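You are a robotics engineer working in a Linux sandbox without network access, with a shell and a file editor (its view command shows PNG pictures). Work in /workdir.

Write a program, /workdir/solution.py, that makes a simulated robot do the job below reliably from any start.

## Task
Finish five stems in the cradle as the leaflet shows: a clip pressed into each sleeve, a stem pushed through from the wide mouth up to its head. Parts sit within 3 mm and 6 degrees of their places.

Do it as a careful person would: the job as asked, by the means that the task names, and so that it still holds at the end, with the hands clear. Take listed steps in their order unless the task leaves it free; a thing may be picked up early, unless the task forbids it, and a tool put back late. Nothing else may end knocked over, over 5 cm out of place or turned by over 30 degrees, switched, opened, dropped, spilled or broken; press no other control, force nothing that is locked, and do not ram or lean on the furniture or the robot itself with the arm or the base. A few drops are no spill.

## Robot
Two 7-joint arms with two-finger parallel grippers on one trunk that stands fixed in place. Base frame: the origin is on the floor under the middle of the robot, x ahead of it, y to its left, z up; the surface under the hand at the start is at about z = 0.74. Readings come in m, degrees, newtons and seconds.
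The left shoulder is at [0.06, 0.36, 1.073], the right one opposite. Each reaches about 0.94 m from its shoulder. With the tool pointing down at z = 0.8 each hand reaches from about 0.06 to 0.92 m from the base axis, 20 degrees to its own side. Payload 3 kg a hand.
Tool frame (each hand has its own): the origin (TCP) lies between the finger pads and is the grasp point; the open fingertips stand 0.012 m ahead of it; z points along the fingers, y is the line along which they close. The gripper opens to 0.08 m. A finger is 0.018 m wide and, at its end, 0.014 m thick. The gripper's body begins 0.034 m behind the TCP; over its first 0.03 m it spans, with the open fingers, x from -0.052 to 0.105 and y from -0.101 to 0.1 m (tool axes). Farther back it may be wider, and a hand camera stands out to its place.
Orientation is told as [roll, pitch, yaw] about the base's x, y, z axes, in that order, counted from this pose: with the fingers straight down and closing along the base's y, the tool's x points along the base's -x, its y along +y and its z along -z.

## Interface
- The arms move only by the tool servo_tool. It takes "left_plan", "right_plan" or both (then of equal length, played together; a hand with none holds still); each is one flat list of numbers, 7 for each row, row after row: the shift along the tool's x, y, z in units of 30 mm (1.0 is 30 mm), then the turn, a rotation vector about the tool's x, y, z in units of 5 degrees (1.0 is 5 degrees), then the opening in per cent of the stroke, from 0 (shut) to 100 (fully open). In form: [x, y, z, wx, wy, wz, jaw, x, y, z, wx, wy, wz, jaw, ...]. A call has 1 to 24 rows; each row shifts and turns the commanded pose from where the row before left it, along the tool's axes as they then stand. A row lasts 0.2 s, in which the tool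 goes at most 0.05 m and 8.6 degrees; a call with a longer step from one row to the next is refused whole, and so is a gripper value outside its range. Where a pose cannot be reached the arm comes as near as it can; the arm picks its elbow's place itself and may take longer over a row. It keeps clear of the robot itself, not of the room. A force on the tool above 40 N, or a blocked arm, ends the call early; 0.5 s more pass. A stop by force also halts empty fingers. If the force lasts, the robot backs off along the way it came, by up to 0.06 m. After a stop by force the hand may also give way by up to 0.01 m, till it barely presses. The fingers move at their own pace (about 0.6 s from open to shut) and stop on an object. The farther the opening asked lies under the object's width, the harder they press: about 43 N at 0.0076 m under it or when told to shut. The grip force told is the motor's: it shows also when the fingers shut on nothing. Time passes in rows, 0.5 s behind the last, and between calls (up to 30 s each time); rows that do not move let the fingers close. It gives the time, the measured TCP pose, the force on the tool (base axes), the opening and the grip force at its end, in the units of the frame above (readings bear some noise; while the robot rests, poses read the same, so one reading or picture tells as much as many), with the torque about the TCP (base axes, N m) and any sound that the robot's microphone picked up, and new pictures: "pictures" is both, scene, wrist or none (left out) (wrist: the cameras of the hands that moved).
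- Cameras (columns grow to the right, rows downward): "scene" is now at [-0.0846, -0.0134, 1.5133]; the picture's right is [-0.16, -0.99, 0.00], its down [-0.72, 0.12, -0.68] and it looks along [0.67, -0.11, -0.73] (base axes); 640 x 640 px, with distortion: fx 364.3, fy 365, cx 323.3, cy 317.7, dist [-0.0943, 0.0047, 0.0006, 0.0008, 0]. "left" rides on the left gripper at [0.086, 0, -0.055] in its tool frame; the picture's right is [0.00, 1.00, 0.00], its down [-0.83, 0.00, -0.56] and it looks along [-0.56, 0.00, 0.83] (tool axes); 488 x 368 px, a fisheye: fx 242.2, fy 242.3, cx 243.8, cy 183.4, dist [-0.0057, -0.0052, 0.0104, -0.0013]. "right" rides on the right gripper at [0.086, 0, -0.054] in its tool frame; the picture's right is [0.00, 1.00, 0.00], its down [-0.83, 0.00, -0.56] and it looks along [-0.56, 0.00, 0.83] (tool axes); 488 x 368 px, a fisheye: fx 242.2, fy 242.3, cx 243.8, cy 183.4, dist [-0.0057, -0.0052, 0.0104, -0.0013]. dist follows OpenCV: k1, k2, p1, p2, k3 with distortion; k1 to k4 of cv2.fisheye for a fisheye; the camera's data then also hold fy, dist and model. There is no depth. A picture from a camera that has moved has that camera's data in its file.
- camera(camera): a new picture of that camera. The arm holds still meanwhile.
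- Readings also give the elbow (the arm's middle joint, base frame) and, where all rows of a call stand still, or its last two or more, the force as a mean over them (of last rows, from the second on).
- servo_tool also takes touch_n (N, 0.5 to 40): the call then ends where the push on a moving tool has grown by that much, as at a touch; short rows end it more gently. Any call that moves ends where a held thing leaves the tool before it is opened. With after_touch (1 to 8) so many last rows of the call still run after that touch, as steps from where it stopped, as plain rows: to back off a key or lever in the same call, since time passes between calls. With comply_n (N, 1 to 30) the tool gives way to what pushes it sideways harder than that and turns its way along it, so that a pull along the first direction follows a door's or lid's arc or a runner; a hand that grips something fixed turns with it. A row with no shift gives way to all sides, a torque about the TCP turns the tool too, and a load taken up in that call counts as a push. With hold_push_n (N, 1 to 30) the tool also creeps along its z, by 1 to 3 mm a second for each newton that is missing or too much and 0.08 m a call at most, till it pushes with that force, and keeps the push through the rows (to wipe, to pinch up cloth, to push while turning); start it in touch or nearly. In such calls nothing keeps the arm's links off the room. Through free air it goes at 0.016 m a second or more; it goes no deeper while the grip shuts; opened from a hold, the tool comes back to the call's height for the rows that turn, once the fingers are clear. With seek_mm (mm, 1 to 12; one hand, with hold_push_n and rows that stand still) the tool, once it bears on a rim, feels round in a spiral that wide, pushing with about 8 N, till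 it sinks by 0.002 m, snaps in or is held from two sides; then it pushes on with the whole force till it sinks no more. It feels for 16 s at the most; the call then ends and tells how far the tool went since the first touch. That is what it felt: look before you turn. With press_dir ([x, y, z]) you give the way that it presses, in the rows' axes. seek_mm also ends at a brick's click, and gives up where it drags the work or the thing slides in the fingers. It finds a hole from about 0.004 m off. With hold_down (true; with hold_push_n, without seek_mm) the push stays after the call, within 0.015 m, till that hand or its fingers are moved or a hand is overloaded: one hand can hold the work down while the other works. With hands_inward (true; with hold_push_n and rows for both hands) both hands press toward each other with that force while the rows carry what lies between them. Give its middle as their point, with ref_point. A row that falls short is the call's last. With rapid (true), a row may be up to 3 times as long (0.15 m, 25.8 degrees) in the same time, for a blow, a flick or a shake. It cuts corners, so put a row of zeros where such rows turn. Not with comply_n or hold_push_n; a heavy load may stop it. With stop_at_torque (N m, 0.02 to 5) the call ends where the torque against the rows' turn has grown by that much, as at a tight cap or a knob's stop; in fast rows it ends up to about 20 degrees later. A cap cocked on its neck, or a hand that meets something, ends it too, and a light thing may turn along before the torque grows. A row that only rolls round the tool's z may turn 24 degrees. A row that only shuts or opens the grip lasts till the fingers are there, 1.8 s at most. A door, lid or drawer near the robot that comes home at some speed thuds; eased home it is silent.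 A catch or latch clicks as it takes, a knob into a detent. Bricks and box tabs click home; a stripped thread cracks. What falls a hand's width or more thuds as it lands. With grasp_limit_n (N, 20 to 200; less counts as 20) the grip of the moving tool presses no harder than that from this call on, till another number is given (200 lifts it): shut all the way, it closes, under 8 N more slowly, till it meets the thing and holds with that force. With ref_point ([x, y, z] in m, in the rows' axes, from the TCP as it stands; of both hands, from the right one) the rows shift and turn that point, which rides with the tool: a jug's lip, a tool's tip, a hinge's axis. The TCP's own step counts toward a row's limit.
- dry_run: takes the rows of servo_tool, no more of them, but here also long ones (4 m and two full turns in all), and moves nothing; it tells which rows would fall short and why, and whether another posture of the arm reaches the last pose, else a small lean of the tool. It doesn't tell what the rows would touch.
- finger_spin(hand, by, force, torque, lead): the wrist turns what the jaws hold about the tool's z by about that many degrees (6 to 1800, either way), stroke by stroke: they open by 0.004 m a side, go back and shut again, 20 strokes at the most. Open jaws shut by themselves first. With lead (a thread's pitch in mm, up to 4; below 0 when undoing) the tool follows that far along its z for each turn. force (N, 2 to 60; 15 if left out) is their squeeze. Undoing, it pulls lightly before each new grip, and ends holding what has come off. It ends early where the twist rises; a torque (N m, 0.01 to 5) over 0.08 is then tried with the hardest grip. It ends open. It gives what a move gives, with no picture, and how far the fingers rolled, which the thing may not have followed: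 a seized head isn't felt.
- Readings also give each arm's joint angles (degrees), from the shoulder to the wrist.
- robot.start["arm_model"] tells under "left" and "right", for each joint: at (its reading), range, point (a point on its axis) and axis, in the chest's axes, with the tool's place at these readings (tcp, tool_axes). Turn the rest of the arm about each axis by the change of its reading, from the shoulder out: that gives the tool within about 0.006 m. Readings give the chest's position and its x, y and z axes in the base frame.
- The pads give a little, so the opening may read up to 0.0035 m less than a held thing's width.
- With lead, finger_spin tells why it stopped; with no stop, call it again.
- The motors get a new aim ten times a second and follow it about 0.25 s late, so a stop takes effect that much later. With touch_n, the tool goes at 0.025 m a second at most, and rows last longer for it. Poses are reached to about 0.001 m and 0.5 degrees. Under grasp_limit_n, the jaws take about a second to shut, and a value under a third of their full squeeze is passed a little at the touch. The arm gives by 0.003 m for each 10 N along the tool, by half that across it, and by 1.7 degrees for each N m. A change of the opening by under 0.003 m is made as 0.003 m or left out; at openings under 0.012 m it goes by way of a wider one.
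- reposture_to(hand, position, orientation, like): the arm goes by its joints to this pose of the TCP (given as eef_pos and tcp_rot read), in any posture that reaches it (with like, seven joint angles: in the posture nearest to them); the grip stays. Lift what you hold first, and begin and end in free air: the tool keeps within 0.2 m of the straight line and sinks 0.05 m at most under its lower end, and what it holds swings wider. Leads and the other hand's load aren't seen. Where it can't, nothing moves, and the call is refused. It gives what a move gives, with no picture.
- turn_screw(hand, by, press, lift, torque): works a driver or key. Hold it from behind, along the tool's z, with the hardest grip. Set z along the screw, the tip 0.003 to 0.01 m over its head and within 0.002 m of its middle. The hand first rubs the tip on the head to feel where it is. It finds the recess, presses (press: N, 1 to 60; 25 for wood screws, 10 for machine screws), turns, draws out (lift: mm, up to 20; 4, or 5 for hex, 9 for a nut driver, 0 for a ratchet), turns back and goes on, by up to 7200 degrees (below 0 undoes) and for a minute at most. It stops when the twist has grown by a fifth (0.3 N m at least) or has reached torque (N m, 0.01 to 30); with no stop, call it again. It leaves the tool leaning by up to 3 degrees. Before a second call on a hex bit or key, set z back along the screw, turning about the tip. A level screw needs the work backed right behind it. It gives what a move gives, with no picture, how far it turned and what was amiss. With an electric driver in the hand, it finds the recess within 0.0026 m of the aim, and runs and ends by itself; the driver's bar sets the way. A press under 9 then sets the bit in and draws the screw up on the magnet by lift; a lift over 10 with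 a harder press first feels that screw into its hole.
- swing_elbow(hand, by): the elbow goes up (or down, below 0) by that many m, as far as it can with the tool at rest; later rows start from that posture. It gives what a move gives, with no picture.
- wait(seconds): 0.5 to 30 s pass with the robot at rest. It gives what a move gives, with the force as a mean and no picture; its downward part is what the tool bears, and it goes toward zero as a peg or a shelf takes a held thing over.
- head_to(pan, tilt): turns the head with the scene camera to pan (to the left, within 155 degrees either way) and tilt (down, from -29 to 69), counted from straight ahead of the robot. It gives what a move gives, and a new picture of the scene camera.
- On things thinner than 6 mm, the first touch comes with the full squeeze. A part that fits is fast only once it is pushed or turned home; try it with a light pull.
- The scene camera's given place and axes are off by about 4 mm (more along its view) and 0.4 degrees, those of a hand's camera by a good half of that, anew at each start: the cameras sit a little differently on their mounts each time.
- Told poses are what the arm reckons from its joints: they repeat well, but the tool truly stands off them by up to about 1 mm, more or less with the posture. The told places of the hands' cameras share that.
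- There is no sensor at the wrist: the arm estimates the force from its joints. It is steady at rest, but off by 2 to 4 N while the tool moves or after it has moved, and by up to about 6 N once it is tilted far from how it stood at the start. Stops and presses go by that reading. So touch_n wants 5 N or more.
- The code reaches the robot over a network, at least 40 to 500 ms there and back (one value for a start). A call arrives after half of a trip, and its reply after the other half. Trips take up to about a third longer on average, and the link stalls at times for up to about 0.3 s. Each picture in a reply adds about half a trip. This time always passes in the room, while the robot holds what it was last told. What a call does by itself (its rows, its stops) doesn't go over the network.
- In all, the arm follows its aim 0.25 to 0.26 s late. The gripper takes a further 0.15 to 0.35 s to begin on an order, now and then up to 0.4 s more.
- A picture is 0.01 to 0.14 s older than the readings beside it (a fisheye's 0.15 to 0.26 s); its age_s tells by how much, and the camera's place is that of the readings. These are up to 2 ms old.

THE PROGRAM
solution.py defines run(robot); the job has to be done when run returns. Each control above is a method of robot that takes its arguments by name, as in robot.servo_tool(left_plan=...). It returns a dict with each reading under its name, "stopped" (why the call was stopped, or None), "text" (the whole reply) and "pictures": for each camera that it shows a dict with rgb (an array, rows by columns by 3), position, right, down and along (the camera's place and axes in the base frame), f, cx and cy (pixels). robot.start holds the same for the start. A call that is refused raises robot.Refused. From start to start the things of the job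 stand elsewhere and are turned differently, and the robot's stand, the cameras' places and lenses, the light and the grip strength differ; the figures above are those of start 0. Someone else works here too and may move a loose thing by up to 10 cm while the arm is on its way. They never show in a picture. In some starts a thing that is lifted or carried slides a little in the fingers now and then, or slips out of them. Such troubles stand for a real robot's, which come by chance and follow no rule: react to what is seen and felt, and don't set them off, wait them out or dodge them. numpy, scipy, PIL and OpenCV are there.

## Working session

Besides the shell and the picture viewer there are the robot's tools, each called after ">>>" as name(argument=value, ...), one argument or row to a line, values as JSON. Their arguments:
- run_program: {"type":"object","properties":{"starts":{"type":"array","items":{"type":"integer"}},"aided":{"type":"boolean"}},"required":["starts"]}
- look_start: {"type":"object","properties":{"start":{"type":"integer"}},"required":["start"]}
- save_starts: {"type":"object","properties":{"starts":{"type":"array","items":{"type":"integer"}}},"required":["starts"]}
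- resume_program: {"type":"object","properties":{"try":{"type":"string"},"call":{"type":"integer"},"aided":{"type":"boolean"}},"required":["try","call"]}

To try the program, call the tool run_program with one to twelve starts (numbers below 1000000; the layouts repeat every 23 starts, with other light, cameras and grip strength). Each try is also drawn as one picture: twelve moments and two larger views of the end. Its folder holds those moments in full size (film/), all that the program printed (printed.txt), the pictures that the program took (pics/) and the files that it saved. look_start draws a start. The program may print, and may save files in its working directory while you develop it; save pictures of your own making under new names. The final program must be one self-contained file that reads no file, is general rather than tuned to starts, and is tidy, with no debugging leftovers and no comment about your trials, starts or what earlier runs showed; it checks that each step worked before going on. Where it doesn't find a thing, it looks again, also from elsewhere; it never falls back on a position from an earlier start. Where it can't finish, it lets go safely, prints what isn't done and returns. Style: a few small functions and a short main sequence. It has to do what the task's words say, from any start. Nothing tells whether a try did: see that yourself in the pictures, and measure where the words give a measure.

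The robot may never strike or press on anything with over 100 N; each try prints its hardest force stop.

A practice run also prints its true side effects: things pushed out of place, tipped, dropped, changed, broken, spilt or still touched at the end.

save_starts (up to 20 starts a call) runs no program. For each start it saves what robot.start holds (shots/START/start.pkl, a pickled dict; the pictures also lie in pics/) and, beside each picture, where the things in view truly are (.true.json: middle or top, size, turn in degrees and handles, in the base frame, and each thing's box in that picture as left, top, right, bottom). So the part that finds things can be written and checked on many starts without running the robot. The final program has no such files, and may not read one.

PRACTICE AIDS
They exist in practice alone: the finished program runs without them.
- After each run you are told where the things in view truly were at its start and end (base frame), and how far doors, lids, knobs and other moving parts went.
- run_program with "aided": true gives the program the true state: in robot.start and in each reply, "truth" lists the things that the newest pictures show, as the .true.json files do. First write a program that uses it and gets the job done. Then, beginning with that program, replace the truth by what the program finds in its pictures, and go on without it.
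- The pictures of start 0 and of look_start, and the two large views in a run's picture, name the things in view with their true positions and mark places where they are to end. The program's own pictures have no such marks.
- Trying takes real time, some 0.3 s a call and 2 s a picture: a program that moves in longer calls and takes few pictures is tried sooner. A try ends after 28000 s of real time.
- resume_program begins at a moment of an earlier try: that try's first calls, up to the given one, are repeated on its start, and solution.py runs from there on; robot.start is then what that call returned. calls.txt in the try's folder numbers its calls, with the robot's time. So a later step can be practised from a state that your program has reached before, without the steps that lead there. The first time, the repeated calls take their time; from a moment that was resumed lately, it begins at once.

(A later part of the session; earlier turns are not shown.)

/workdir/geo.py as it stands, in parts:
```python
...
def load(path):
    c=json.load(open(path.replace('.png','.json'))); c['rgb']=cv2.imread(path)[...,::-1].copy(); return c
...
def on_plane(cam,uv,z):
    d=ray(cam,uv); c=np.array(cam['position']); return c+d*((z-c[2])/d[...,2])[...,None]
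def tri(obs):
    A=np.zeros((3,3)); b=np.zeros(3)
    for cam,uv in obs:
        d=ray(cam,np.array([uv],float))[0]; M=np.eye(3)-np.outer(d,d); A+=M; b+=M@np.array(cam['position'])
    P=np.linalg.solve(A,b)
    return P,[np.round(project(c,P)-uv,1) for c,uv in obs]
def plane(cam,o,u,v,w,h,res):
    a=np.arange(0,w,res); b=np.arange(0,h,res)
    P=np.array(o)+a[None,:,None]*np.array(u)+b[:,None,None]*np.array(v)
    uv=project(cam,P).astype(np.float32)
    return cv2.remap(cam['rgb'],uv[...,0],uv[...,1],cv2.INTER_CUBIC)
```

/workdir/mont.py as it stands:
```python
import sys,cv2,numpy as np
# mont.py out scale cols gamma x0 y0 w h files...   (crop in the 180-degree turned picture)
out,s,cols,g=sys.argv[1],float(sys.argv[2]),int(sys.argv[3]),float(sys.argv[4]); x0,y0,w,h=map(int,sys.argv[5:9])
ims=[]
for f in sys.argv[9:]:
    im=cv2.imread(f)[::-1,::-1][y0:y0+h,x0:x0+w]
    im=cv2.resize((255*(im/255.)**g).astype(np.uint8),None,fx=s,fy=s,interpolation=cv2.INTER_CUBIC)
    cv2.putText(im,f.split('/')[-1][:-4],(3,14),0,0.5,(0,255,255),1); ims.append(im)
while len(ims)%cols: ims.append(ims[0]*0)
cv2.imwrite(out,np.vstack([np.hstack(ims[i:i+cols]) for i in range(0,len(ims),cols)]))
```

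View /workdir/tmp/a.png

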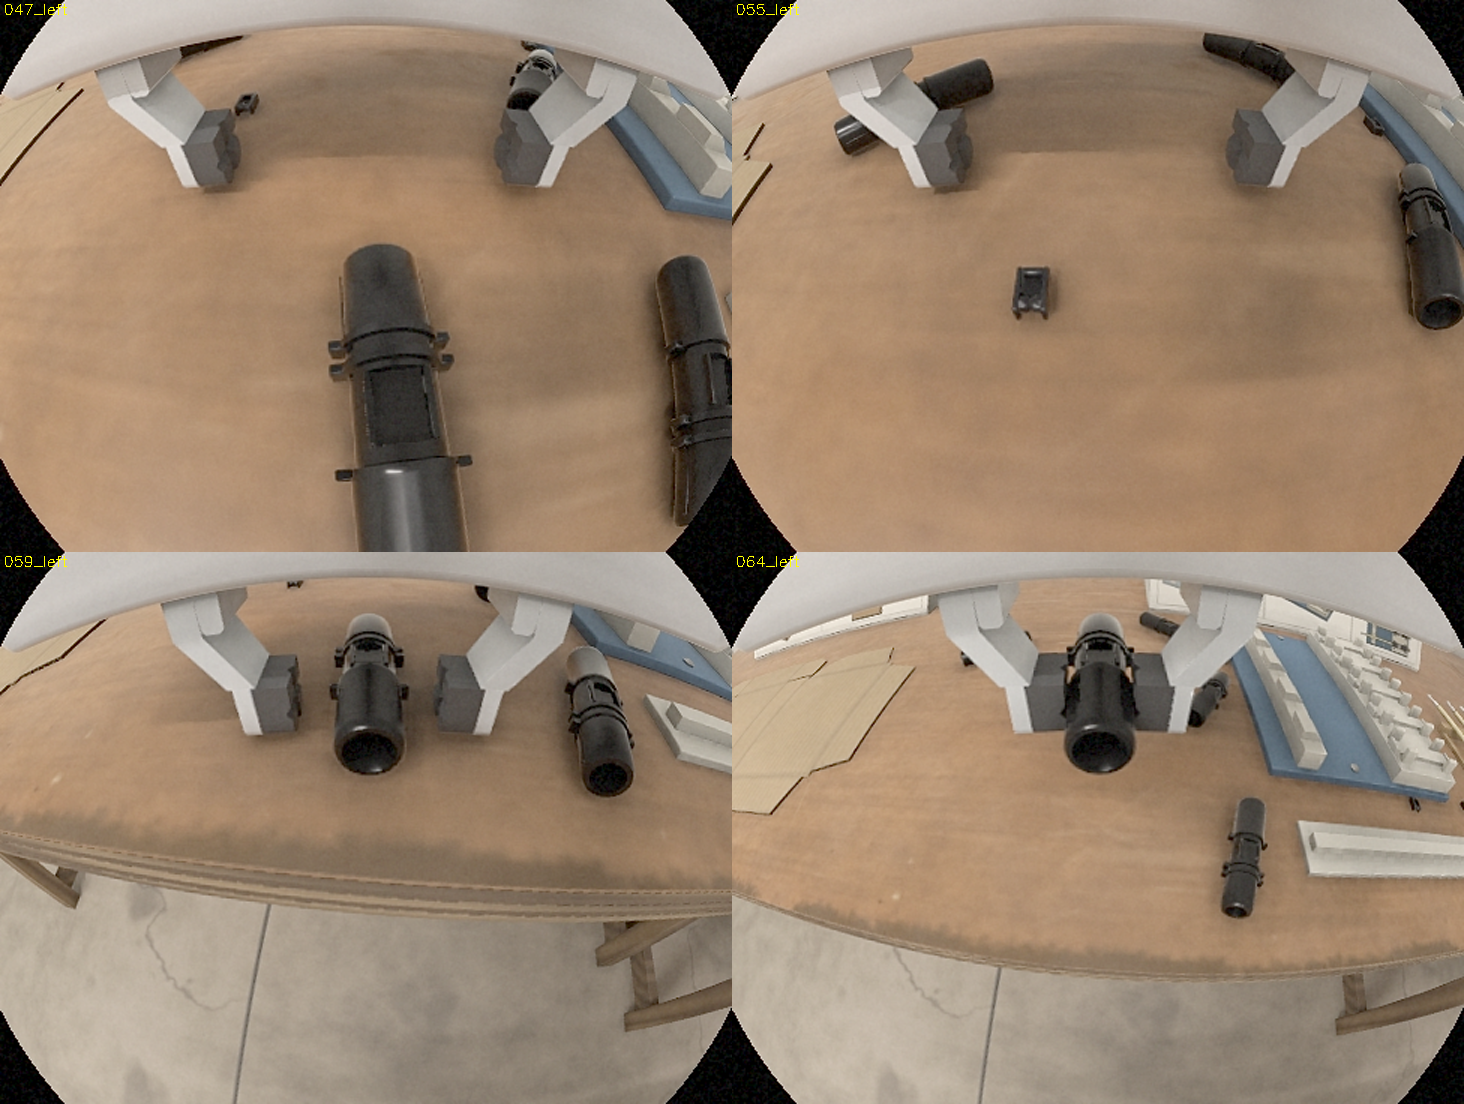

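View /workdir/tmp/b.png

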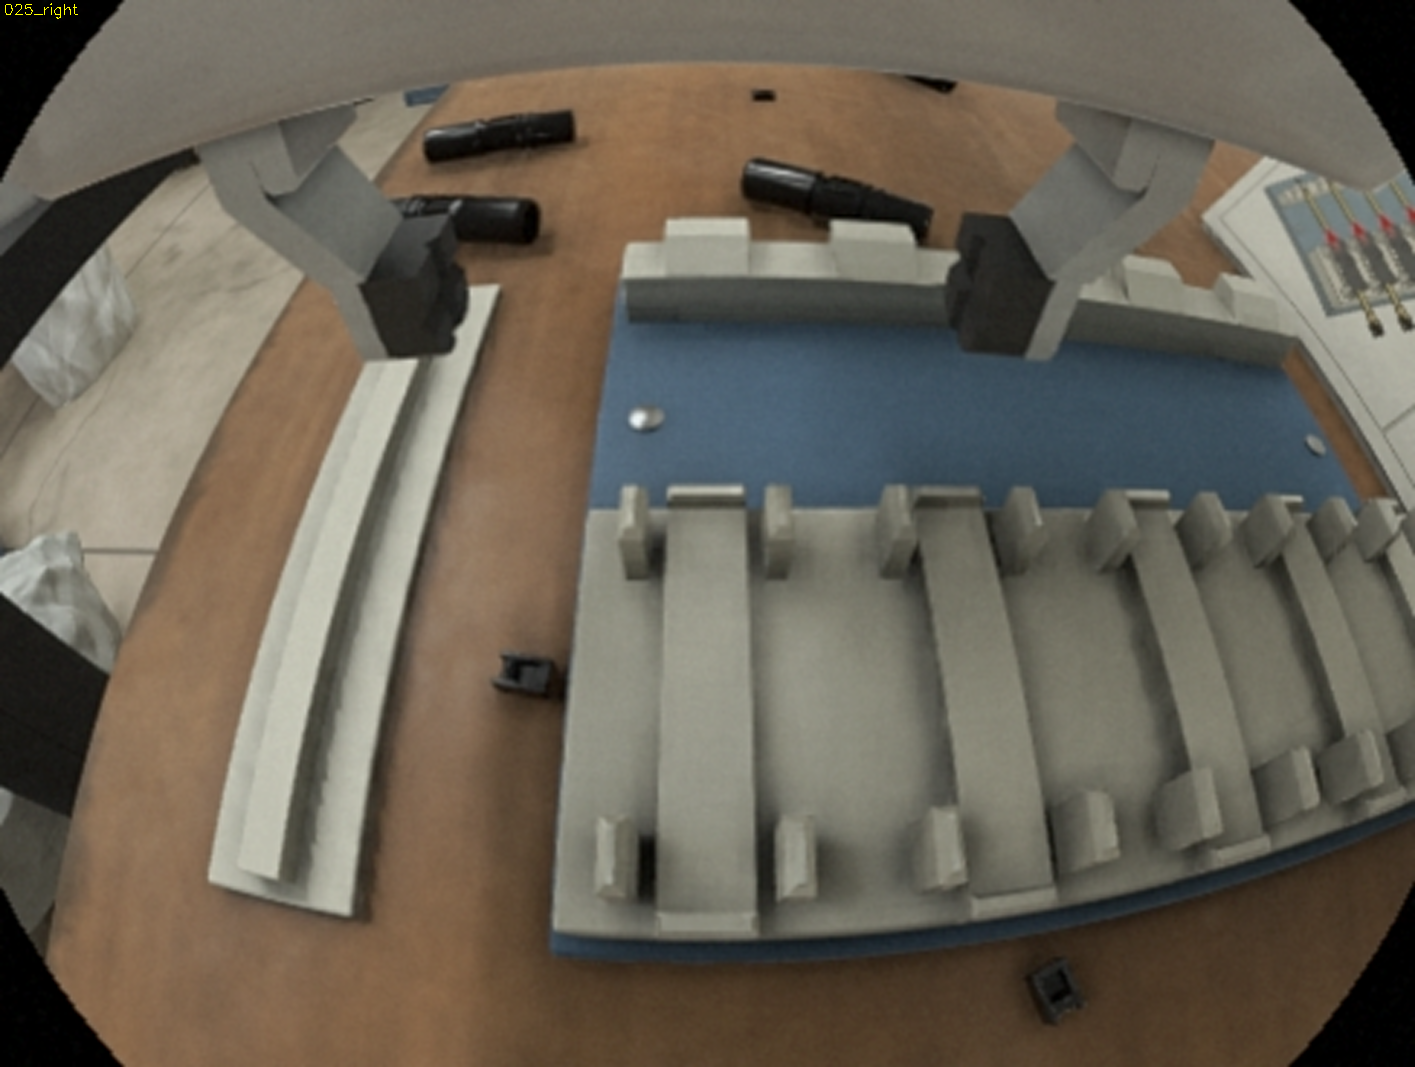

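```bash
cd /workdir; python3 - <<'EOF'
from geo import *
A=load('runs/005_start0/pics/025_right.png'); B=load('runs/004_start0/pics/020_left.png')
fa=lambda x,y:(487.5-x/2.9,367.5-y/2.9); fb=lambda x,y:(487.5-x/2.8,367.5-y/2.8)
pts={'block near left top':((588,510),(622,657)),
'block near right top':((553,932),(1049,638)),
'plate near right top':((551,954),(1033,679)),
'screw near':((646,418),(440,641)),
'screw far':((1316,444),(566,146)),
'restbar near right top':((622,278),(238,629)),
'restbar near left top':((626,243),(174,625)),
'restbar near right bottom':((629,320),(273,664)),
'ridge near':((667,219),(171,559)),
'ridge far':((748,219),(205,474)),
'lip left near top':((668,488),(625,553)),
'lip left far top':((744,487),(629,486)),
'bed near left':((666,510),(645,561)),
'bed far left':((746,510),(645,492)),
'bed near right':((658,913),(1025,558)),
'lip right far top':((756,926),(1024,490)),
'lip right near top':((659,926),(1045,549)),
'post near left, top left':((626,487),(655,558)),
'post near left, top right':((625,524),(718,557)),
'post near right top left':((607,832),(992,552)),
'post near right top right':((607,884),(1047,549)),
'post near left bottom right':((624,579),(719,607)),
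}
for k,(a,b) in pts.items():
    P,e=tri([(A,fa(*a)),(B,fb(*b))]); print(k.ljust(30),(P*1000).round(1),e)
print('plate near left',on_plane(B,np.array([fb(152,664)]),0.748), on_plane(B,np.array([fb(156,678)]),0.740))
EOF
```

```text
block near left top            [657.7 -28.1 759.6] [array([ 0.9, -1. ]), array([1. , 1.2])]
block near right top           [ 658.  -104.4  761.7] [array([ 1.8, -1.3]), array([1.5, 1.1])]
plate near right top           [ 655.1 -107.7  747.5] [array([ 1. , -0.8]), array([0.9, 0.6])]
screw near                     [665.9  10.3 744.7] [array([ 0.5, -0.7]), array([0.7, 0.9])]
screw far                      [874.8   9.  748.4] [array([ 0.3, -0.4]), array([0.2, 0.4])]
restbar near right top         [658.5  48.5 759.6] [array([ 0., -0.]), array([0., 0.])]
restbar near left top          [657.9  66.9 759.3] [array([-0. ,  0.1]), array([-0. , -0.1])]
restbar near right bottom      [658.6  50.3 743.1] [array([ 0.5, -0.7]), array([0.7, 0.9])]
ridge near                     [669.7  67.6 766.5] [array([ 0.1, -0.1]), array([0.1, 0.1])]
ridge far                      [692.2  68.5 766.1] [array([ 0. , -0.1]), array([0., 0.])]
lip left near top              [673.5 -28.5 766.9] [array([ 0.8, -0.9]), array([0.8, 1. ])]
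lip left far top               [687.2 -28.6 767.4] [array([ 0.7, -0.9]), array([0.7, 0.9])]
bed near left                  [673.2 -31.8 764.8] [array([ 0.7, -0.9]), array([0.8, 0.9])]
bed far left                   [687.7 -31.5 764.6] [array([ 0.4, -0.6]), array([0.5, 0.6])]
bed near right                 [ 673.2 -101.2  765.4] [array([ 2.5, -2.1]), array([2. , 1.6])]
lip right far top              [ 686.4 -103.3  769.1] [array([ 2.8, -2.5]), array([2. , 1.8])]
lip right near top             [ 673.2 -103.5  769. ] [array([ 3.5, -2.9]), array([2.7, 2.2])]
post near left, top left       [667.3 -34.3 775.1] [array([ 0.3, -0.3]), array([0.3, 0.4])]
post near left, top right      [667.4 -43.4 776.4] [array([ 1.4, -1.5]), array([1.5, 1.7])]
post near right top left       [668.  -90.1 774.7] [array([-0.2,  0.1]), array([-0.1, -0.1])]
post near right top right      [667.6 -98.3 777.5] [array([ 2.7, -2.2]), array([2.1, 1.7])]
post near left bottom right    [666.  -44.4 761.6] [array([ 0.9, -0.9]), array([0.9, 1. ])]
plate near left [[0.6524595  0.08165896 0.748     ]] [[0.65172682 0.08703218 0.74      ]]
```

```bash
cd /workdir; python3 - <<'EOF'
from geo import *
from lib0 import rot
for s in range(0,23,3):
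    d=pickle.load(open(f'shots/{s}/start.pkl','rb'))
    for h in ('left','right'):
        c=d['pictures'][h]; R=rot(*d[h+'_tcp_rot']); p=np.array(d[h+'_eef_pos'])
        print(s,h,(R.T@(np.array(c['position'])-p)*1000).round(1),(R.T@c['along']).round(4),(R.T@c['right']).round(4),c['f'],c['fy'],c['cx'],c['cy'],c['dist'],c['rgb'].shape)
import numpy as np
def need(dx,dy,z,th,lim=0.713):
    for ph in np.arange(0,60,0.5):
        a,b=np.radians([ph,th]); t=np.array([np.cos(b)*np.sin(a),np.sin(b),-np.cos(b)*np.cos(a)])
        v=np.array([dx,dy,z-1.073])-0.207*t; h=v@t; r=np.linalg.norm(v-h*t)
        if np.hypot(r-0.088,h)<lim: return ph
    return 99
for dx in (0.755,0.80):
  print('dx',dx)
  for dy in (0.05,0.1,0.15,0.2,0.25,0.3,0.35,0.4):
    print(dy,[need(dx,dy,0.78,th) for th in (0,15,30,40,50,60)])
EOF
cat > lib1.py <<'EOF'
import numpy as np, cv2, time, pickle
from scipy.spatial.transform import Rotation as Rot
R0=np.diag([-1.,1.,-1.])
def rot(roll=0,pitch=0,yaw=0): return Rot.from_euler('xyz',[roll,pitch,yaw],degrees=True).as_matrix()@R0
class Arm:
    """keeps the commanded pose itself"""
    def __init__(s,robot,name):
        s.robot=robot; s.name=name; s.r=robot.start; s.jaw=s.r[name+'_finger_gap']; s.cp=s.p; s.cR=s.R
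    @property
    def p(s): return np.array(s.r[s.name+'_eef_pos'])
    @property
    def R(s): return rot(*s.r[s.name+'_tcp_rot'])
    @property
    def F(s): return np.array(s.r[s.name+'_contact_force'])
    @property
    def gap(s): return s.r[s.name+'_finger_gap']
    def rows(s,p,R,step=0.04,turn=8.0):
        p0,Ra=s.cp,s.cR
        rv=Rot.from_matrix(Ra.T@R).as_rotvec()
        n=int(max(1,np.ceil(np.linalg.norm(p-p0)/step),np.ceil(np.degrees(np.linalg.norm(rv))/turn)))
        out=[]
        for i in range(n):
            Ri=Ra@Rot.from_rotvec(rv*i/n).as_matrix()
            out.append(list(Ri.T@(p-p0)/n/0.03)+list(np.degrees(rv)/n/5)+[min(100,s.jaw/0.08*100)])
        return out
    def play(s,rows,**kw):
        s.r=s.robot.servo_tool(**{s.name+'_plan':[float(x) for r in rows for x in r]},**kw)
        ex=[l for l in s.r['text'].split('\n') if not l.startswith(('left_','right_','t:','chest','head','pictures'))]
        if s.r['stopped'] or ex: print('  !!',s.name,s.r['stopped'],ex)
        return s.r
    def go(s,p,R=None,jaw=None,step=0.04,hold=0,**kw):
        p=np.array(p,float); R=s.cR if R is None else R
        if jaw is not None: s.jaw=jaw
        rows=s.rows(p,R,step)+[[0]*6+[min(100,s.jaw/0.08*100)]]*hold
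        while len(rows)>24:
            s.play(rows[:24]); rows=rows[24:]
        s.play(rows,**kw)
        s.cp,s.cR=p,R
        s.say('go')
        if s.r['stopped'] or np.linalg.norm(s.p-p)>0.01: s.cp,s.cR=s.p,s.R
        return s.r
    def say(s,w):
        print(s.name[0],w,(s.cp*1000).round(1),'err',((s.p-s.cp)*1000).round(1),np.degrees(Rot.from_matrix(s.R@s.cR.T).as_rotvec()).round(1),'F',s.F,'gap',s.gap,'q',np.round(s.r[s.name+'_joint angles']).astype(int),'t',s.r['t'])
    def grip(s,jaw,**kw):
        s.jaw=jaw
        s.play([[0,0,0,0,0,0,min(100,jaw/0.08*100)]],**kw)
        print(s.name[0],'grip',jaw,s.gap,s.r[s.name+'_grip_force'],((s.p-s.cp)*1000).round(1),s.F)
    def look(s,tag=''):
        r=s.robot.camera(camera=s.name); s.truth=r.get('truth')
        return r['pictures'][s.name]
def show(truth,*names):
    for t in truth or []:
        if any(n in t['name'] for n in names): print('   ',{k:v for k,v in t.items() if k not in('box',)})
EOF
cat lib1.py > solution.py; cat >> solution.py <<'EOF'
def run(robot):
    L=Arm(robot,'left'); Rr=Arm(robot,'right')
    for k in range(3): L.go([0.62,0.15+0.03*k,1.0+0.01*k],rot())
    L.go(L.cp,hold=3); L.go(L.cp,hold=3)
    for k in range(6): L.go(L.cp+[0.0002,0,0])
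    for k in range(4): L.go(L.cp+[-0.0003,0.0003,0])
    for k in range(4): L.go(L.cp+[0,-0.0003,-0.0003])
    for j in (0.08,0.05,0.02,0.012,0.010,0.008,0.006,0.003,0.0): L.grip(j)
    L.grip(0.03)
    # look at the left hand with the right camera
    L.go([0.60,0.05,1.0],rot(0,0,0))
    Rr.go([0.60,-0.25,1.0],rot(0,0,90))
    R=rot(0,-56,90)
    for y in (-0.16,):
        Rr.go([0.60,y,1.07],R); Rr.look()
    L.go([0.60,0.03,1.0],rot(0,0,-90)); Rr.look()
    L.go([0.60,0.0,1.0],rot(0,0,-90)); Rr.look()
    L.grip(0.0); Rr.look(); L.look()
    L.go([0.60,0.05,1.0],rot(0,0,-180)); Rr.look()
    L.go([0.60,0.05,1.05],rot(0,-45,-90)); Rr.look()
    robot.camera(camera='scene')
    print(robot.dry_run(left_plan=[0,0,20,0,0,0,50])['text'])
    print(robot.dry_run(left_plan=[0,0,1,0,0,0,50]))
EOF
```

```text
0 left [ 85.9   0.4 -54.6] [-5.637e-01  2.000e-04  8.260e-01] [7.e-04 1.e+00 0.e+00] 242.2 242.3 243.8 183.4 [-0.0057 -0.0052  0.0104 -0.0013] (368, 488, 3)
0 right [ 85.    0.1 -54.6] [-5.641e-01  5.000e-04  8.256e-01] [1.7e-03 1.0e+00 6.0e-04] 242.2 242.3 243.8 183.4 [-0.0057 -0.0052  0.0104 -0.0013] (368, 488, 3)
3 left [ 86.4   0.1 -54.3] [-5.620e-01  1.000e-04  8.272e-01] [-8.e-04  1.e+00 -7.e-04] 242.2 242.3 243.8 183.4 [-0.0057 -0.0052  0.0104 -0.0013] (368, 488, 3)
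3 right [ 85.4   0.4 -54.3] [-5.619e-01 -7.000e-04  8.272e-01] [-1.5e-03  1.0e+00 -2.0e-04] 242.2 242.3 243.8 183.4 [-0.0057 -0.0052  0.0104 -0.0013] (368, 488, 3)
6 left [ 85.6   0.6 -54.3] [-0.5627  0.      0.8267] [-1.2e-03  1.0e+00 -8.0e-04] 242.2 242.3 243.8 183.4 [-0.0057 -0.0052  0.0104 -0.0013] (368, 488, 3)
6 right [ 85.4  -0.5 -54.6] [-5.627e-01 -3.000e-04  8.267e-01] [-1.1e-03  1.0e+00 -4.0e-04] 242.2 242.3 243.8 183.4 [-0.0057 -0.0052  0.0104 -0.0013] (368, 488, 3)
9 left [ 85.7  -0.5 -54.7] [-5.627e-01 -5.000e-04  8.266e-01] [-2.1e-03  1.0e+00 -8.0e-04] 242.2 242.3 243.8 183.4 [-0.0057 -0.0052  0.0104 -0.0013] (368, 488, 3)
9 right [ 85.8   0.  -54.9] [-0.5622  0.      0.827 ] [-0.0022  1.     -0.0015] 242.2 242.3 243.8 183.4 [-0.0057 -0.0052  0.0104 -0.0013] (368, 488, 3)
12 left [ 85.9  -0.2 -54.3] [-0.5626  0.0016  0.8267] [ 0.0014  1.     -0.001 ] 242.2 242.3 243.8 183.4 [-0.0057 -0.0052  0.0104 -0.0013] (368, 488, 3)
12 right [ 85.8   0.2 -54.3] [-5.623e-01  7.000e-04  8.269e-01] [-2.0e-04  1.0e+00 -1.1e-03] 242.2 242.3 243.8 183.4 [-0.0057 -0.0052  0.0104 -0.0013] (368, 488, 3)
15 left [ 86.1  -0.6 -54.2] [-0.5622 -0.0014  0.827 ] [-3.0e-04  1.0e+00  1.4e-03] 242.2 242.3 243.8 183.4 [-0.0057 -0.0052  0.0104 -0.0013] (368, 488, 3)
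15 right [ 85.9   0.3 -54.2] [-0.5624 -0.0009  0.8268] [-2.e-04  1.e+00  1.e-03] 242.2 242.3 243.8 183.4 [-0.0057 -0.0052  0.0104 -0.0013] (368, 488, 3)
18 left [ 85.8   0.7 -54.6] [-5.608e-01  3.000e-04  8.279e-01] [-6.e-04  1.e+00 -7.e-04] 242.2 242.3 243.8 183.4 [-0.0057 -0.0052  0.0104 -0.0013] (368, 488, 3)
18 right [ 85.3  -0.2 -54.5] [-5.603e-01 -1.000e-04  8.283e-01] [-9.e-04  1.e+00 -5.e-04] 242.2 242.3 243.8 183.4 [-0.0057 -0.0052  0.0104 -0.0013] (368, 488, 3)
21 left [ 85.5  -0.8 -54.3] [-0.5613  0.0017  0.8276] [ 2.4e-03  1.0e+00 -4.0e-04] 242.2 242.3 243.8 183.4 [-0.0057 -0.0052  0.0104 -0.0013] (368, 488, 3)
21 right [ 86.   -0.1 -54.6] [-0.562   0.001   0.8272] [2.1e-03 1.0e+00 3.0e-04] 242.2 242.3 243.8 183.4 [-0.0057 -0.0052  0.0104 -0.0013] (368, 488, 3)
dx 0.755
0.05 [np.float64(0.0), np.float64(0.0), np.float64(0.0), np.float64(0.0), np.float64(0.0), np.float64(0.0)]
0.1 [np.float64(0.0), np.float64(0.0), np.float64(0.0), np.float64(0.0), np.float64(0.0), np.float64(0.0)]
0.15 [np.float64(0.0), np.float64(0.0), np.float64(0.0), np.float64(0.0), np.float64(0.0), np.float64(0.0)]
0.2 [np.float64(0.0), np.float64(0.0), np.float64(0.0), np.float64(0.0), np.float64(0.0), np.float64(0.0)]
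0.25 [np.float64(0.0), np.float64(0.0), np.float64(0.0), np.float64(0.0), np.float64(0.0), np.float64(0.0)]
0.3 [np.float64(5.5), np.float64(0.5), np.float64(0.0), np.float64(0.0), np.float64(0.0), np.float64(0.0)]
0.35 [np.float64(13.0), np.float64(6.5), np.float64(2.5), np.float64(0.5), np.float64(0.0), np.float64(0.5)]
0.4 [np.float64(23.5), np.float64(15.0), np.float64(10.5), np.float64(9.0), np.float64(9.0), np.float64(12.0)]
dx 0.8
0.05 [np.float64(2.0), np.float64(2.0), np.float64(3.5), np.float64(6.0), np.float64(10.5), np.float64(20.0)]
0.1 [np.float64(3.5), np.float64(2.5), np.float64(3.0), np.float64(5.0), np.float64(8.5), np.float64(16.0)]
0.15 [np.float64(6.0), np.float64(4.0), np.float64(3.5), np.float64(5.0), np.float64(8.0), np.float64(14.5)]
0.2 [np.float64(9.5), np.float64(6.5), np.float64(5.5), np.float64(6.5), np.float64(9.0), np.float64(15.0)]
0.25 [np.float64(14.5), np.float64(10.5), np.float64(9.0), np.float64(9.5), np.float64(12.0), np.float64(18.5)]
0.3 [np.float64(21.5), np.float64(16.5), np.float64(14.5), np.float64(15.0), np.float64(18.0), np.float64(26.0)]
0.35 [np.float64(33.0), np.float64(26.0), np.float64(23.0), np.float64(24.0), np.float64(28.5), np.float64(42.0)]
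0.4 [99, 99, 99, 99, 99, 99]
```

>>> run_program(
  starts=[0],
  aided=true,
)

```text
start 0: the program ran to its end; ended at 73 s after 47 calls; force stops 0; side effects: none; picture: runs/006_start0/film.png
truly, at the start (base frame, m): bare sleeve middle [0.587, 0.191, 0.748], turned 5.0 degrees; bare stem middle [0.7, -0.21, 0.755], turned 6.0 degrees; bare sleeve middle [0.587, 0.114, 0.748], turned 165.0 degrees; bare stem middle [0.702, -0.245, 0.755], turned 4.0 degrees; bare sleeve middle [0.849, 0.142, 0.748], turned -135.0 degrees; bare stem middle [0.704, -0.281, 0.755], turned 3.0 degrees; bare sleeve middle [0.725, 0.118, 0.748], turned -28.0 degrees; bare stem middle [0.706, -0.317, 0.755], turned 2.0 degrees; bare sleeve middle [0.795, 0.307, 0.748], turned 124.0 degrees; bare stem middle [0.708, -0.353, 0.755], turned 0.0 degrees; roller clip middle [0.708, 0.245, 0.742], turned -179.0 degrees; tied white cord middle [0.538, -0.235, 0.741]; tied white cord middle [0.539, -0.266, 0.741]; tied white cord middle [0.54, -0.301, 0.74]; tied white cord middle [0.541, -0.336, 0.74]; tied white cord middle [0.543, -0.368, 0.739]
truly, at the end (base frame, m): bare sleeve middle [0.587, 0.191, 0.748], turned 5.0 degrees; bare stem middle [0.7, -0.21, 0.755], turned 6.0 degrees; bare sleeve middle [0.587, 0.114, 0.748], turned 165.0 degrees; bare stem middle [0.702, -0.245, 0.755], turned 4.0 degrees; bare sleeve middle [0.849, 0.142, 0.748], turned -135.0 degrees; bare stem middle [0.704, -0.281, 0.755], turned 3.0 degrees; bare sleeve middle [0.725, 0.118, 0.748], turned -28.0 degrees; bare stem middle [0.706, -0.317, 0.755], turned 2.0 degrees; bare sleeve middle [0.795, 0.307, 0.748], turned 124.0 degrees; bare stem middle [0.708, -0.353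, 0.755], turned 0.0 degrees; roller clip middle [0.708, 0.245, 0.742], turned -179.0 degrees; roller clip middle [0.743, -0.121, 0.742], turned -71.0 degrees; roller clip middle [0.644, -0.055, 0.742], turned 171.0 degrees; roller clip middle [0.805, 0.09, 0.742], turned -5.0 degrees; clip bar middle [0.597, -0.017, 0.746], turned -90.0 degrees; tied white cord middle [0.539, -0.266, 0.741]
ort by 0.101 m and 0.0 degrees; no clear posture reaches the last pose from here)
{'stopped': None, 'text': 'every row is in reach', 'every row is in reach': '', 'truth': [{'name': 'bare sleeve', 'centre': [0.587, 0.191, 0.748], 'size': [0.068, 0.023, 0.017], 'yaw': 5.0, 'tilt': 0, 'foot_top_z': [0.74, 0.757]}, {'name': 'bare stem', 'centre': [0.7, -0.21, 0.755], 'size': [0.203, 0.012, 0.008], 'yaw': 6.0, 'tilt': 0, 'foot_top_z': [0.751, 0.759]}, {'name': 'bare sleeve', 'centre': [0.587, 0.114, 0.748], 'size': [0.068, 0.023, 0.017], 'yaw': 165.0, 'tilt': 0, 'foot_top_z': [0.74, 0.757]}, {'name': 'bare stem', 'centre': [0.702, -0.245, 0.755], 'size': [0.203, 0.012, 0.008], 'yaw': 4.0, 'tilt': 0, 'foot_top_z': [0.751, 0.759]}, {'name': 'bare sleeve', 'centre': [0.849, 0.142, 0.748], 'size': [0.068, 0.023, 0.017], 'yaw': -135.0, 'tilt': 0, 'foot_top_z': [0.74, 0.757]}, {'name': 'bare stem', 'centre': [0.704, -0.281, 0.755], 'size': [0.203, 0.012, 0.008], 'yaw': 3.0, 'tilt': 0, 'foot_top_z': [0.751, 0.759]}, {'name': 'bare sleeve', 'centre': [0.725, 0.118, 0.748], 'size': [0.068, 0.023, 0.017], 'yaw': -28.0, 'tilt': 0, 'foot_top_z': [0.74, 0.757]}, {'name': 'bare stem', 'centre': [0.706, -0.317, 0.755], 'size': [0.203, 0.012, 0.008], 'yaw': 2.0, 'tilt': 0, 'foot_top_z': [0.751, 0.759]}, {'name': 'bare sleeve', 'centre': [0.795, 0.307, 0.748], 'size': [0.068, 0.023, 0.017], 'yaw': 124.0,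 'tilt': 0, 'foot_top_z': [0.74, 0.757]}, {'name': 'bare stem', 'centre': [0.708, -0.353, 0.755], 'size': [0.203, 0.012, 0.008], 'yaw': 0.0, 'tilt': 0, 'foot_top_z': [0.751, 0.759]}, {'name': 'roller clip', 'centre': [0.708, 0.245, 0.742], 'size': [0.012, 0.008, 0.005], 'yaw': -179.0, 'tilt': 0, 'foot_top_z': [0.74, 0.745]}, {'name': 'roller clip', 'centre': [0.743, -0.121, 0.742], 'size': [0.012, 0.008, 0.005], 'yaw': -71.0, 'tilt': 0, 'foot_top_z': [0.74, 0.745]}, {'name': 'roller clip', 'centre': [0.644, -0.055, 0.742], 'size': [0.012, 0.008, 0.005], 'yaw': 171.0, 'tilt': 0, 'foot_top_z': [0.74, 0.745]}, {'name': 'roller clip', 'centre': [0.805, 0.09, 0.742], 'size': [0.012, 0.008, 0.005], 'yaw': -5.0, 'tilt': 0, 'foot_top_z': [0.74, 0.745]}, {'name': 'clip bar', 'centre': [0.597, -0.017, 0.746], 'size': [0.18, 0.036, 0.012], 'yaw': -90.0, 'tilt': 0, 'foot_top_z': [0.74, 0.752]}, {'name': 'tied white cord', 'centre': [0.539, -0.266, 0.741], 'corners': [[0.487, -0.295, 0.72], [0.487, -0.295, 0.72], [0.6, -0.253, 0.755], [0.6, -0.253, 0.755]], 'top_z': 0.755}], 'pictures': {}}
```

```bash
cd /workdir; cut -c1-210 runs/006_start0/printed.txt; P=runs/006_start0/pics; ls $P/*.png; python3 mont.py tmp/a.png 1.5 2 0.8 0 0 488 368 $(ls $P/*_right.png | tail -n +2)
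```

```text
  !! left None ["left joints allow a turn about the tool's z of: [260.0, -100.0]"]
l go [ 620.  150. 1000.] err [-0.1 -0.6  0. ] [0. 0. 0.] F [ 0.5 -1.1  0.4] gap 0.08 q [ 17  13   4 113  -1  54  21] t 1.4
  !! left None ["left joints allow a turn about the tool's z of: [230.0, -100.0]"]
l go [ 620.  180. 1010.] err [0.7 0.3 0.4] [0.  0.  0.1] F [-1.  -0.4  1.3] gap 0.08 q [ 15  10   3 114  -1  55  18] t 2.8
  !! left None ["left joints allow a turn about the tool's z of: [220.0, -100.0]"]
l go [ 620.  210. 1020.] err [ 0.4 -1.   0.5] [-0.1 -0.1 -0. ] F [ 0.3 -1.6  0.3] gap 0.08 q [ 13   8   2 116   0  56  15] t 4.1
  !! left None ["left joints allow a turn about the tool's z of: [220.0, -100.0]"]
l go [ 620.  210. 1020.] err [ 0.3 -0.9  0.3] [0. 0. 0.] F [ 0.2 -1.1  0.6] gap 0.08 q [ 13   8   2 116   0  56  15] t 6.0
  !! left None ["left joints allow a turn about the tool's z of: [220.0, -100.0]"]
l go [ 620.  210. 1020.] err [ 0.3 -0.9  0.3] [0. 0. 0.] F [ 0.3 -1.2  0.7] gap 0.08 q [ 13   8   2 116   0  56  15] t 7.9
  !! left None ["left joints allow a turn about the tool's z of: [220.0, -100.0]"]
l go [ 620.2  210.  1020. ] err [ 0.2 -0.9  0.3] [0. 0. 0.] F [ 0.3 -1.1  0.6] gap 0.08 q [ 13   8   2 116   0  56  15] t 9.1
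  !! left None ["left joints allow a turn about the tool's z of: [220.0, -100.0]"]
l go [ 620.4  210.  1020. ] err [ 0.  -0.9  0.3] [0. 0. 0.] F [ 0.3 -1.1  0.6] gap 0.08 q [ 13   8   2 116   0  56  15] t 10.3
  !! left None ["left joints allow a turn about the tool's z of: [220.0, -100.0]"]
l go [ 620.6  210.  1020. ] err [0.8 0.  0.3] [0.  0.  0.1] F [ 0.  -0.6  0.8] gap 0.08 q [ 13   8   2 115   0  56  15] t 11.6
  !! left None ["left joints allow a turn about the tool's z of: [220.0, -100.0]"]
l go [ 620.8  210.  1020. ] err [ 0.6 -0.1  0.5] [0.  0.  0.1] F [-0.1 -0.7  0.8] gap 0.08 q [ 13   8   2 115   0  56  15] t 12.8
  !! left None ["left joints allow a turn about the tool's z of: [220.0, -100.0]"]
l go [ 621.  210. 1020.] err [ 0.4 -0.1  0.4] [0.  0.  0.1] F [-0.1 -0.7  1. ] gap 0.08 q [ 13   8   2 115   0  56  15] t 14.1
  !! left None ["left joints allow a turn about the tool's z of: [220.0, -100.0]"]
l go [ 621.2  210.  1020. ] err [ 0.2 -0.1  0.4] [0.  0.  0.1] F [-0.1 -0.7  1. ] gap 0.08 q [ 13   8   2 115   0  56  15] t 15.3
  !! left None ["left joints allow a turn about the tool's z of: [220.0, -100.0]"]
l go [ 620.9  210.3 1020. ] err [ 0.5 -0.4  0.4] [0.  0.  0.1] F [-0.1 -0.6  1. ] gap 0.08 q [ 13   8   2 115   0  56  15] t 16.6
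  !! left None ["left joints allow a turn about the tool's z of: [220.0, -100.0]"]
l go [ 620.6  210.6 1020. ] err [ 0.8 -0.7  0.4] [0.  0.  0.1] F [-0.1 -0.7  1. ] gap 0.08 q [ 13   8   2 115   0  56  15] t 17.8
  !! left None ["left joints allow a turn about the tool's z of: [220.0, -100.0]"]
l go [ 620.3  210.9 1020. ] err [ 0.7 -0.4  0.5] [0.  0.  0.1] F [ 0.6 -1.3  0.9] gap 0.08 q [ 13   8   2 116   0  56  15] t 19.1
  !! left None ["left joints allow a turn about the tool's z of: [220.0, -100.0]"]
l go [ 620.   211.2 1020. ] err [ 0.9 -0.9  0.3] [0.  0.  0.1] F [ 0.9 -1.   0.9] gap 0.08 q [ 13   8   2 116   0  56  15] t 20.3
  !! left None ["left joints allow a turn about the tool's z of: [220.0, -100.0]"]
l go [ 620.   210.9 1019.7] err [ 0.9 -0.6  0.6] [0.  0.  0.1] F [ 0.8 -1.   0.9] gap 0.08 q [ 13   8   2 116   0  56  15] t 21.6
  !! left None ["left joints allow a turn about the tool's z of: [220.0, -100.0]"]
l go [ 620.   210.6 1019.4] err [ 0.8 -0.3 -0.2] [0.  0.  0.1] F [ 0.3 -0.3  1.3] gap 0.08 q [ 13   8   2 116   0  56  15] t 22.9
  !! left None ["left joints allow a turn about the tool's z of: [220.0, -100.0]"]
l go [ 620.   210.3 1019.1] err [0.8 0.  0.1] [0.  0.  0.1] F [ 0.3 -0.3  1.3] gap 0.08 q [ 13   8   2 116   0  56  15] t 24.1
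  !! left None ["left joints allow a turn about the tool's z of: [220.0, -100.0]"]
l go [ 620.   210.  1018.8] err [ 0.6 -0.9  0.4] [0.  0.  0.1] F [ 0.7 -0.7  1.6] gap 0.08 q [ 13   8   2 116   0  56  15] t 25.4
  !! left None ["left joints allow a turn about the tool's z of: [220.0, -100.0]"]
l grip 0.08 0.08 0.0 [ 0.6 -0.8  0.3] [ 0.7 -0.8  1.6]
  !! left None ["left joints allow a turn about the tool's z of: [220.0, -100.0]"]
l grip 0.05 0.0499 0.1 [ 0.6 -0.8  0.3] [ 0.7 -0.8  1.6]
  !! left None ["left joints allow a turn about the tool's z of: [220.0, -100.0]"]
l grip 0.02 0.0201 0.0 [ 0.6 -0.8  0.3] [ 0.7 -0.7  1.5]
  !! left None ["left joints allow a turn about the tool's z of: [220.0, -100.0]"]
l grip 0.012 0.0121 0.0 [ 0.6 -0.8  0.3] [ 0.7 -0.7  1.6]
  !! left None ["left joints allow a turn about the tool's z of: [220.0, -100.0]"]
l grip 0.01 0.0102 0.0 [ 0.6 -0.8  0.3] [ 0.6 -0.8  1.5]
  !! left None ["left joints allow a turn about the tool's z of: [220.0, -100.0]"]
l grip 0.008 0.0081 0.0 [ 0.6 -0.8  0.3] [ 0.7 -0.8  1.5]
  !! left None ["left joints allow a turn about the tool's z of: [220.0, -100.0]"]
l grip 0.006 0.0062 0.1 [ 0.6 -0.8  0.3] [ 0.7 -0.8  1.5]
  !! left None ["left joints allow a turn about the tool's z of: [220.0, -100.0]"]
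l grip 0.003 0.0084 0.0 [ 0.6 -0.8  0.3] [ 0.6 -0.8  1.5]
  !! left None ["left joints allow a turn about the tool's z of: [220.0, -100.0]"]
l grip 0.0 0.0 33.1 [ 0.6 -0.8  0.3] [ 0.6 -0.8  1.5]
  !! left None ["left joints allow a turn about the tool's z of: [220.0, -100.0]"]
l grip 0.03 0.0301 0.2 [ 0.6 -0.8  0.3] [ 0.6 -0.8  1.5]
  !! left None ["left joints allow a turn about the tool's z of: [250.0, -90.0]"]
l go [ 600.   50. 1000.] err [ 0.1 -1.  -0.1] [0.1 0.  0.1] F [-0.1 -0.4  1.7] gap 0.0301 q [ 23  17   8 107  -3  56  32] t 45.0
  !! right None ["right joints allow a turn about the tool's z of: [190.0, -130.0]"]
r go [ 600. -250. 1000.] err [ 0.  -0.1 -0.1] [-0.1 -0.1  0.2] F [ 0.1 -1.  -0.3] gap 0.08 q [  6   5   6 123  -1  52 -78] t 48.5
  !! right None ["right joints allow a turn about the tool's z of: [230.0, -90.0]"]
r go [ 600. -160. 1070.] err [-0.2 -0.6 -0.1] [ 0.2 -0.1 -0.1] F [ 0.1  0.3 -1.3] gap 0.08 q [  -1    5    7  122   64   66 -119] t 51.3
  !! left None ["left joints allow a turn about the tool's z of: [180.0, -180.0]"]
l go [ 600.   30. 1000.] err [-0.2 -0.6 -0.2] [ 0.2 -0.2 -0.4] F [ 0.3 -1.1  0.8] gap 0.0301 q [ 14  19  19 105  -8  57 -54] t 55.5
  !! left None ["left joints allow a turn about the tool's z of: [180.0, -180.0]"]
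l go [ 600.    0. 1000.] err [ 0.6  0.1 -0.1] [ 0.3 -0.2 -0.1] F [0.4 0.1 1. ] gap 0.0301 q [ 16  22  20 100  -9  59 -51] t 57.6
  !! left None ["left joints allow a turn about the tool's z of: [180.0, -180.0]"]
l grip 0.0 0.0 33.4 [ 0.1 -0.2 -0.3] [0.6 0.4 0.8]
  !! left None ["left joints allow a turn about the tool's z of: [70.0, -270.0]"]
l go [ 600.   50. 1000.] err [0.1 0.  0.3] [ 0.1 -0.  -0.2] F [-0.3  0.7  2.1] gap 0.0 q [   1   19   32  107  -12   57 -142] t 65.2
  !! left None ["left joints allow a turn about the tool's z of: [180.0, -220.0]"]
l go [ 600.   50. 1050.] err [ 0.2  0.3 -0.6] [-0.1  0.1  0.1] F [ 1.3 -0.1  2.1] gap 0.0 q [ -11   11   35  118   52   47 -102] t 69.7
left hand would fall short: row 1 (row 1: joint 2 at its end (1 is at the shoulder); short by 0.101 m and 0.0 degrees; no clear posture reaches the last pose from here)
{'stopped': None, 'text': 'every row is in reach', 'every row is in reach': '', 'truth': [{'name': 'bare sleeve', 'centre': [0.587, 0.191, 0.748], 'size': [0.068, 0.023, 0.017], 'yaw': 5.0, 'tilt': 0, 'foot_top
runs/006_start0/pics/000_left.png
runs/006_start0/pics/000_right.png
runs/006_start0/pics/000_scene.png
runs/006_start0/pics/042_right.png
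runs/006_start0/pics/044_right.png
runs/006_start0/pics/047_right.png
runs/006_start0/pics/049_right.png
runs/006_start0/pics/050_left.png
runs/006_start0/pics/053_right.png
runs/006_start0/pics/055_right.png
runs/006_start0/pics/057_scene.png
```

View /workdir/tmp/a.png

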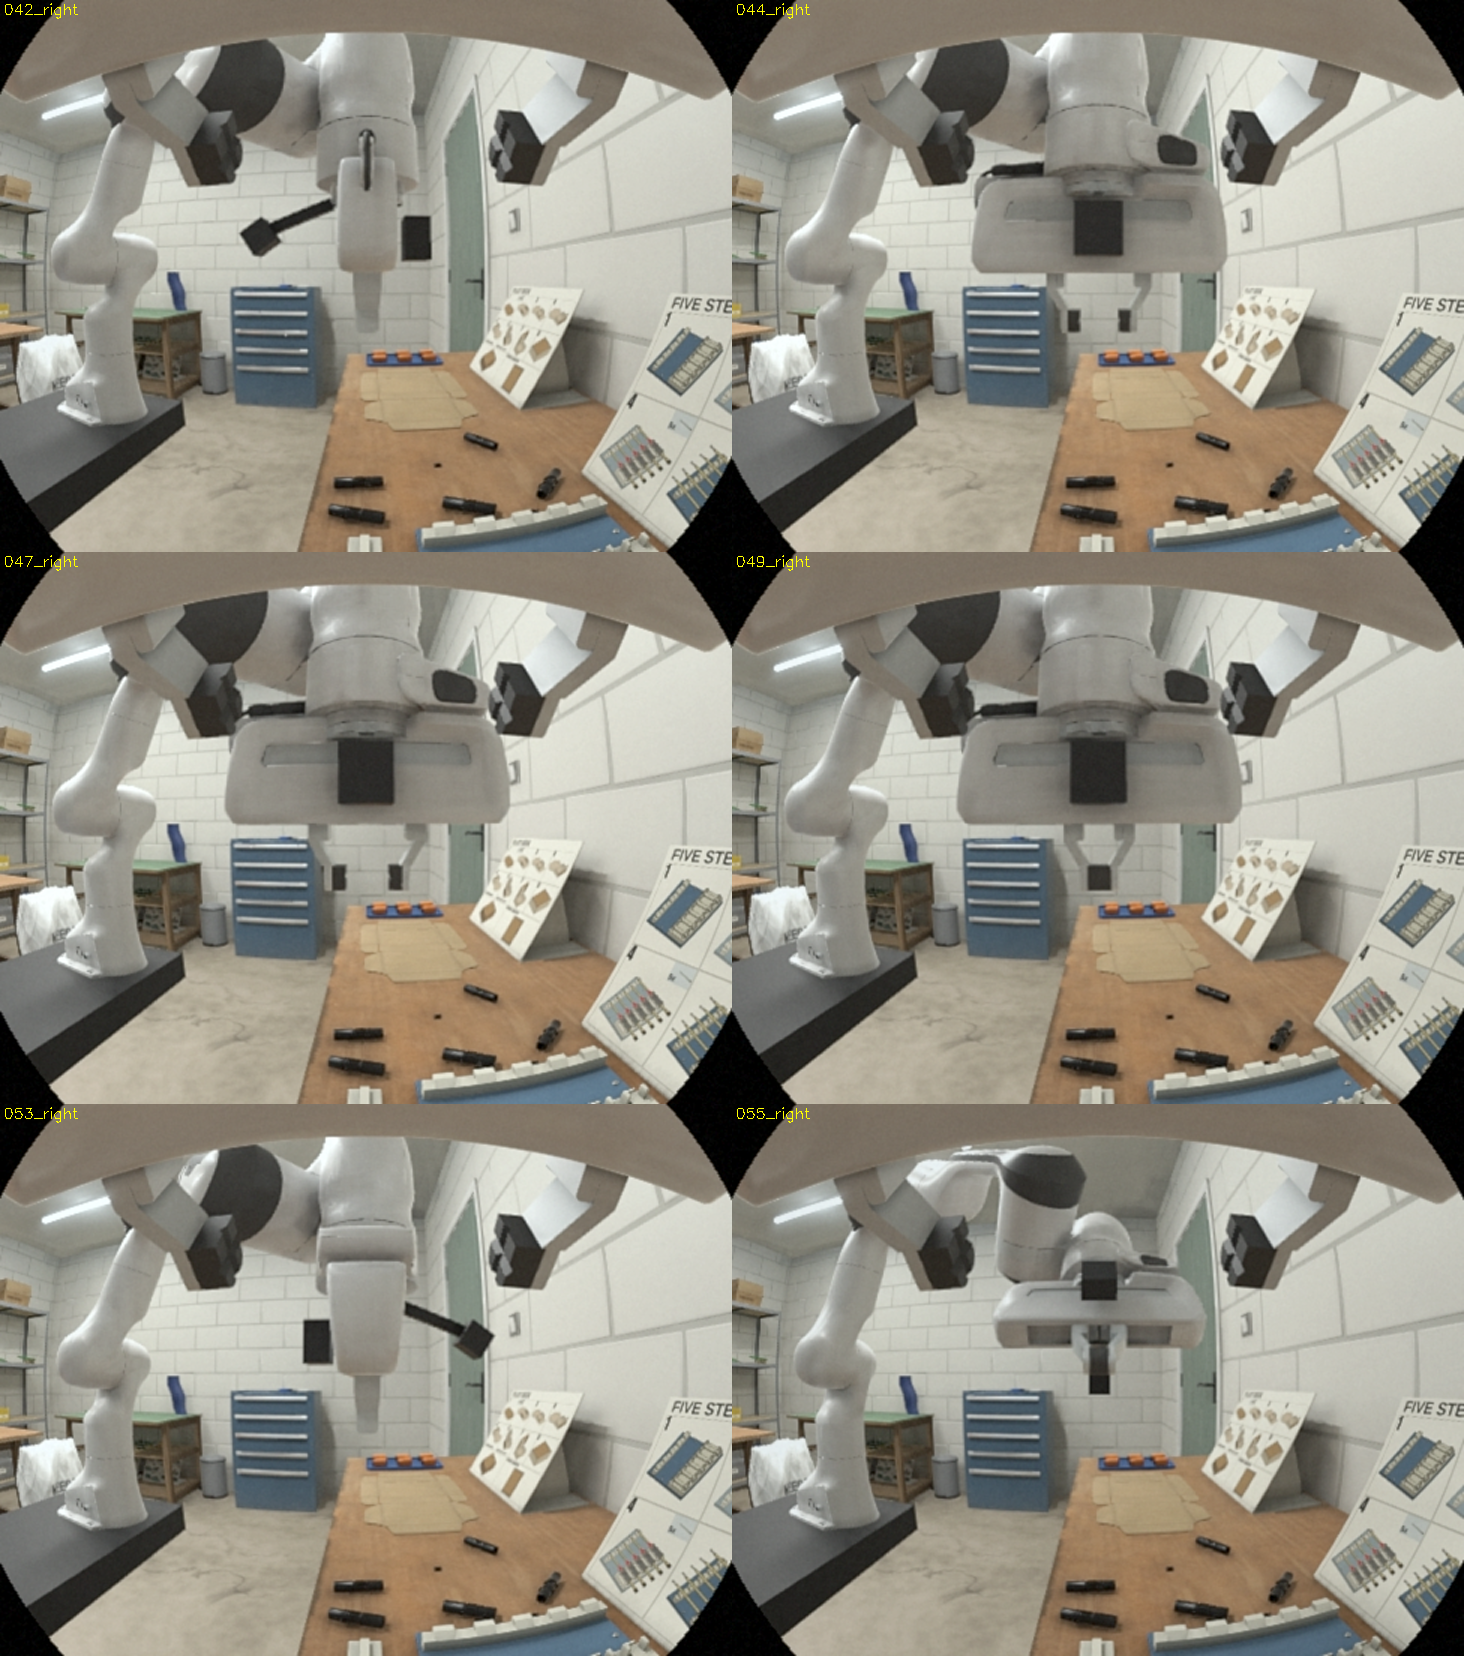

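```bash
cd /workdir; python3 - <<'EOF'
from geo import *
P='runs/006_start0/pics/'
def grid(im,res,u0,v0,step=0.01):
    im=np.ascontiguousarray(im[...,::-1])
    for k in np.arange(np.ceil(u0/step)*step,u0+im.shape[1]*res,step):
        x=int(round((k-u0)/res)); cv2.line(im,(x,0),(x,6 if round(k/step)%2 else im.shape[0]),(0,200,0),1); 
        if round(k/step)%2==0: cv2.putText(im,str(round(k*1000)),(x+2,18),0,0.4,(0,0,255),1)
    for k in np.arange(np.ceil(v0/step)*step,v0+im.shape[0]*res,step):
        y=int(round((k-v0)/res)); cv2.line(im,(0,y),(6 if round(k/step)%2 else im.shape[1],y),(0,200,0),1)
        if round(k/step)%2==0: cv2.putText(im,str(round(k*1000)),(8,y-2),0,0.4,(0,0,255),1)
    return im
res=0.0003
a=load(P+'042_right.png'); A=grid(plane(a,(0.6+0.08,0.05,1.13),(-1,0,0),(0,0,-1),0.2,0.15,res),res,-0.08,-0.13)
b=load(P+'047_right.png'); B=grid(plane(b,(0.6-0.11,-0.009,1.13),(1,0,0),(0,0,-1),0.22,0.15,res),res,-0.11,-0.13)
c=load('runs/005_start0/pics/059_left.png'); 
im=c['rgb'][::-1,::-1][15:135,95:235]; C=cv2.resize((255*(im/255.)**0.6).astype(np.uint8)[...,::-1],None,fx=5,fy=5,interpolation=cv2.INTER_CUBIC)
c=load(P+'050_left.png'); 
im=c['rgb'][::-1,::-1][15:135,175:315]; D=cv2.resize((255*(im/255.)**0.6).astype(np.uint8)[...,::-1],None,fx=5,fy=5,interpolation=cv2.INTER_CUBIC)
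T=np.hstack([A,B]); U=np.hstack([C,D]); w=min(T.shape[1],U.shape[1])
cv2.imwrite('tmp/a.png',np.vstack([T[:,:w],U[:,:w]]))
EOF
```

```text
(no output)
```

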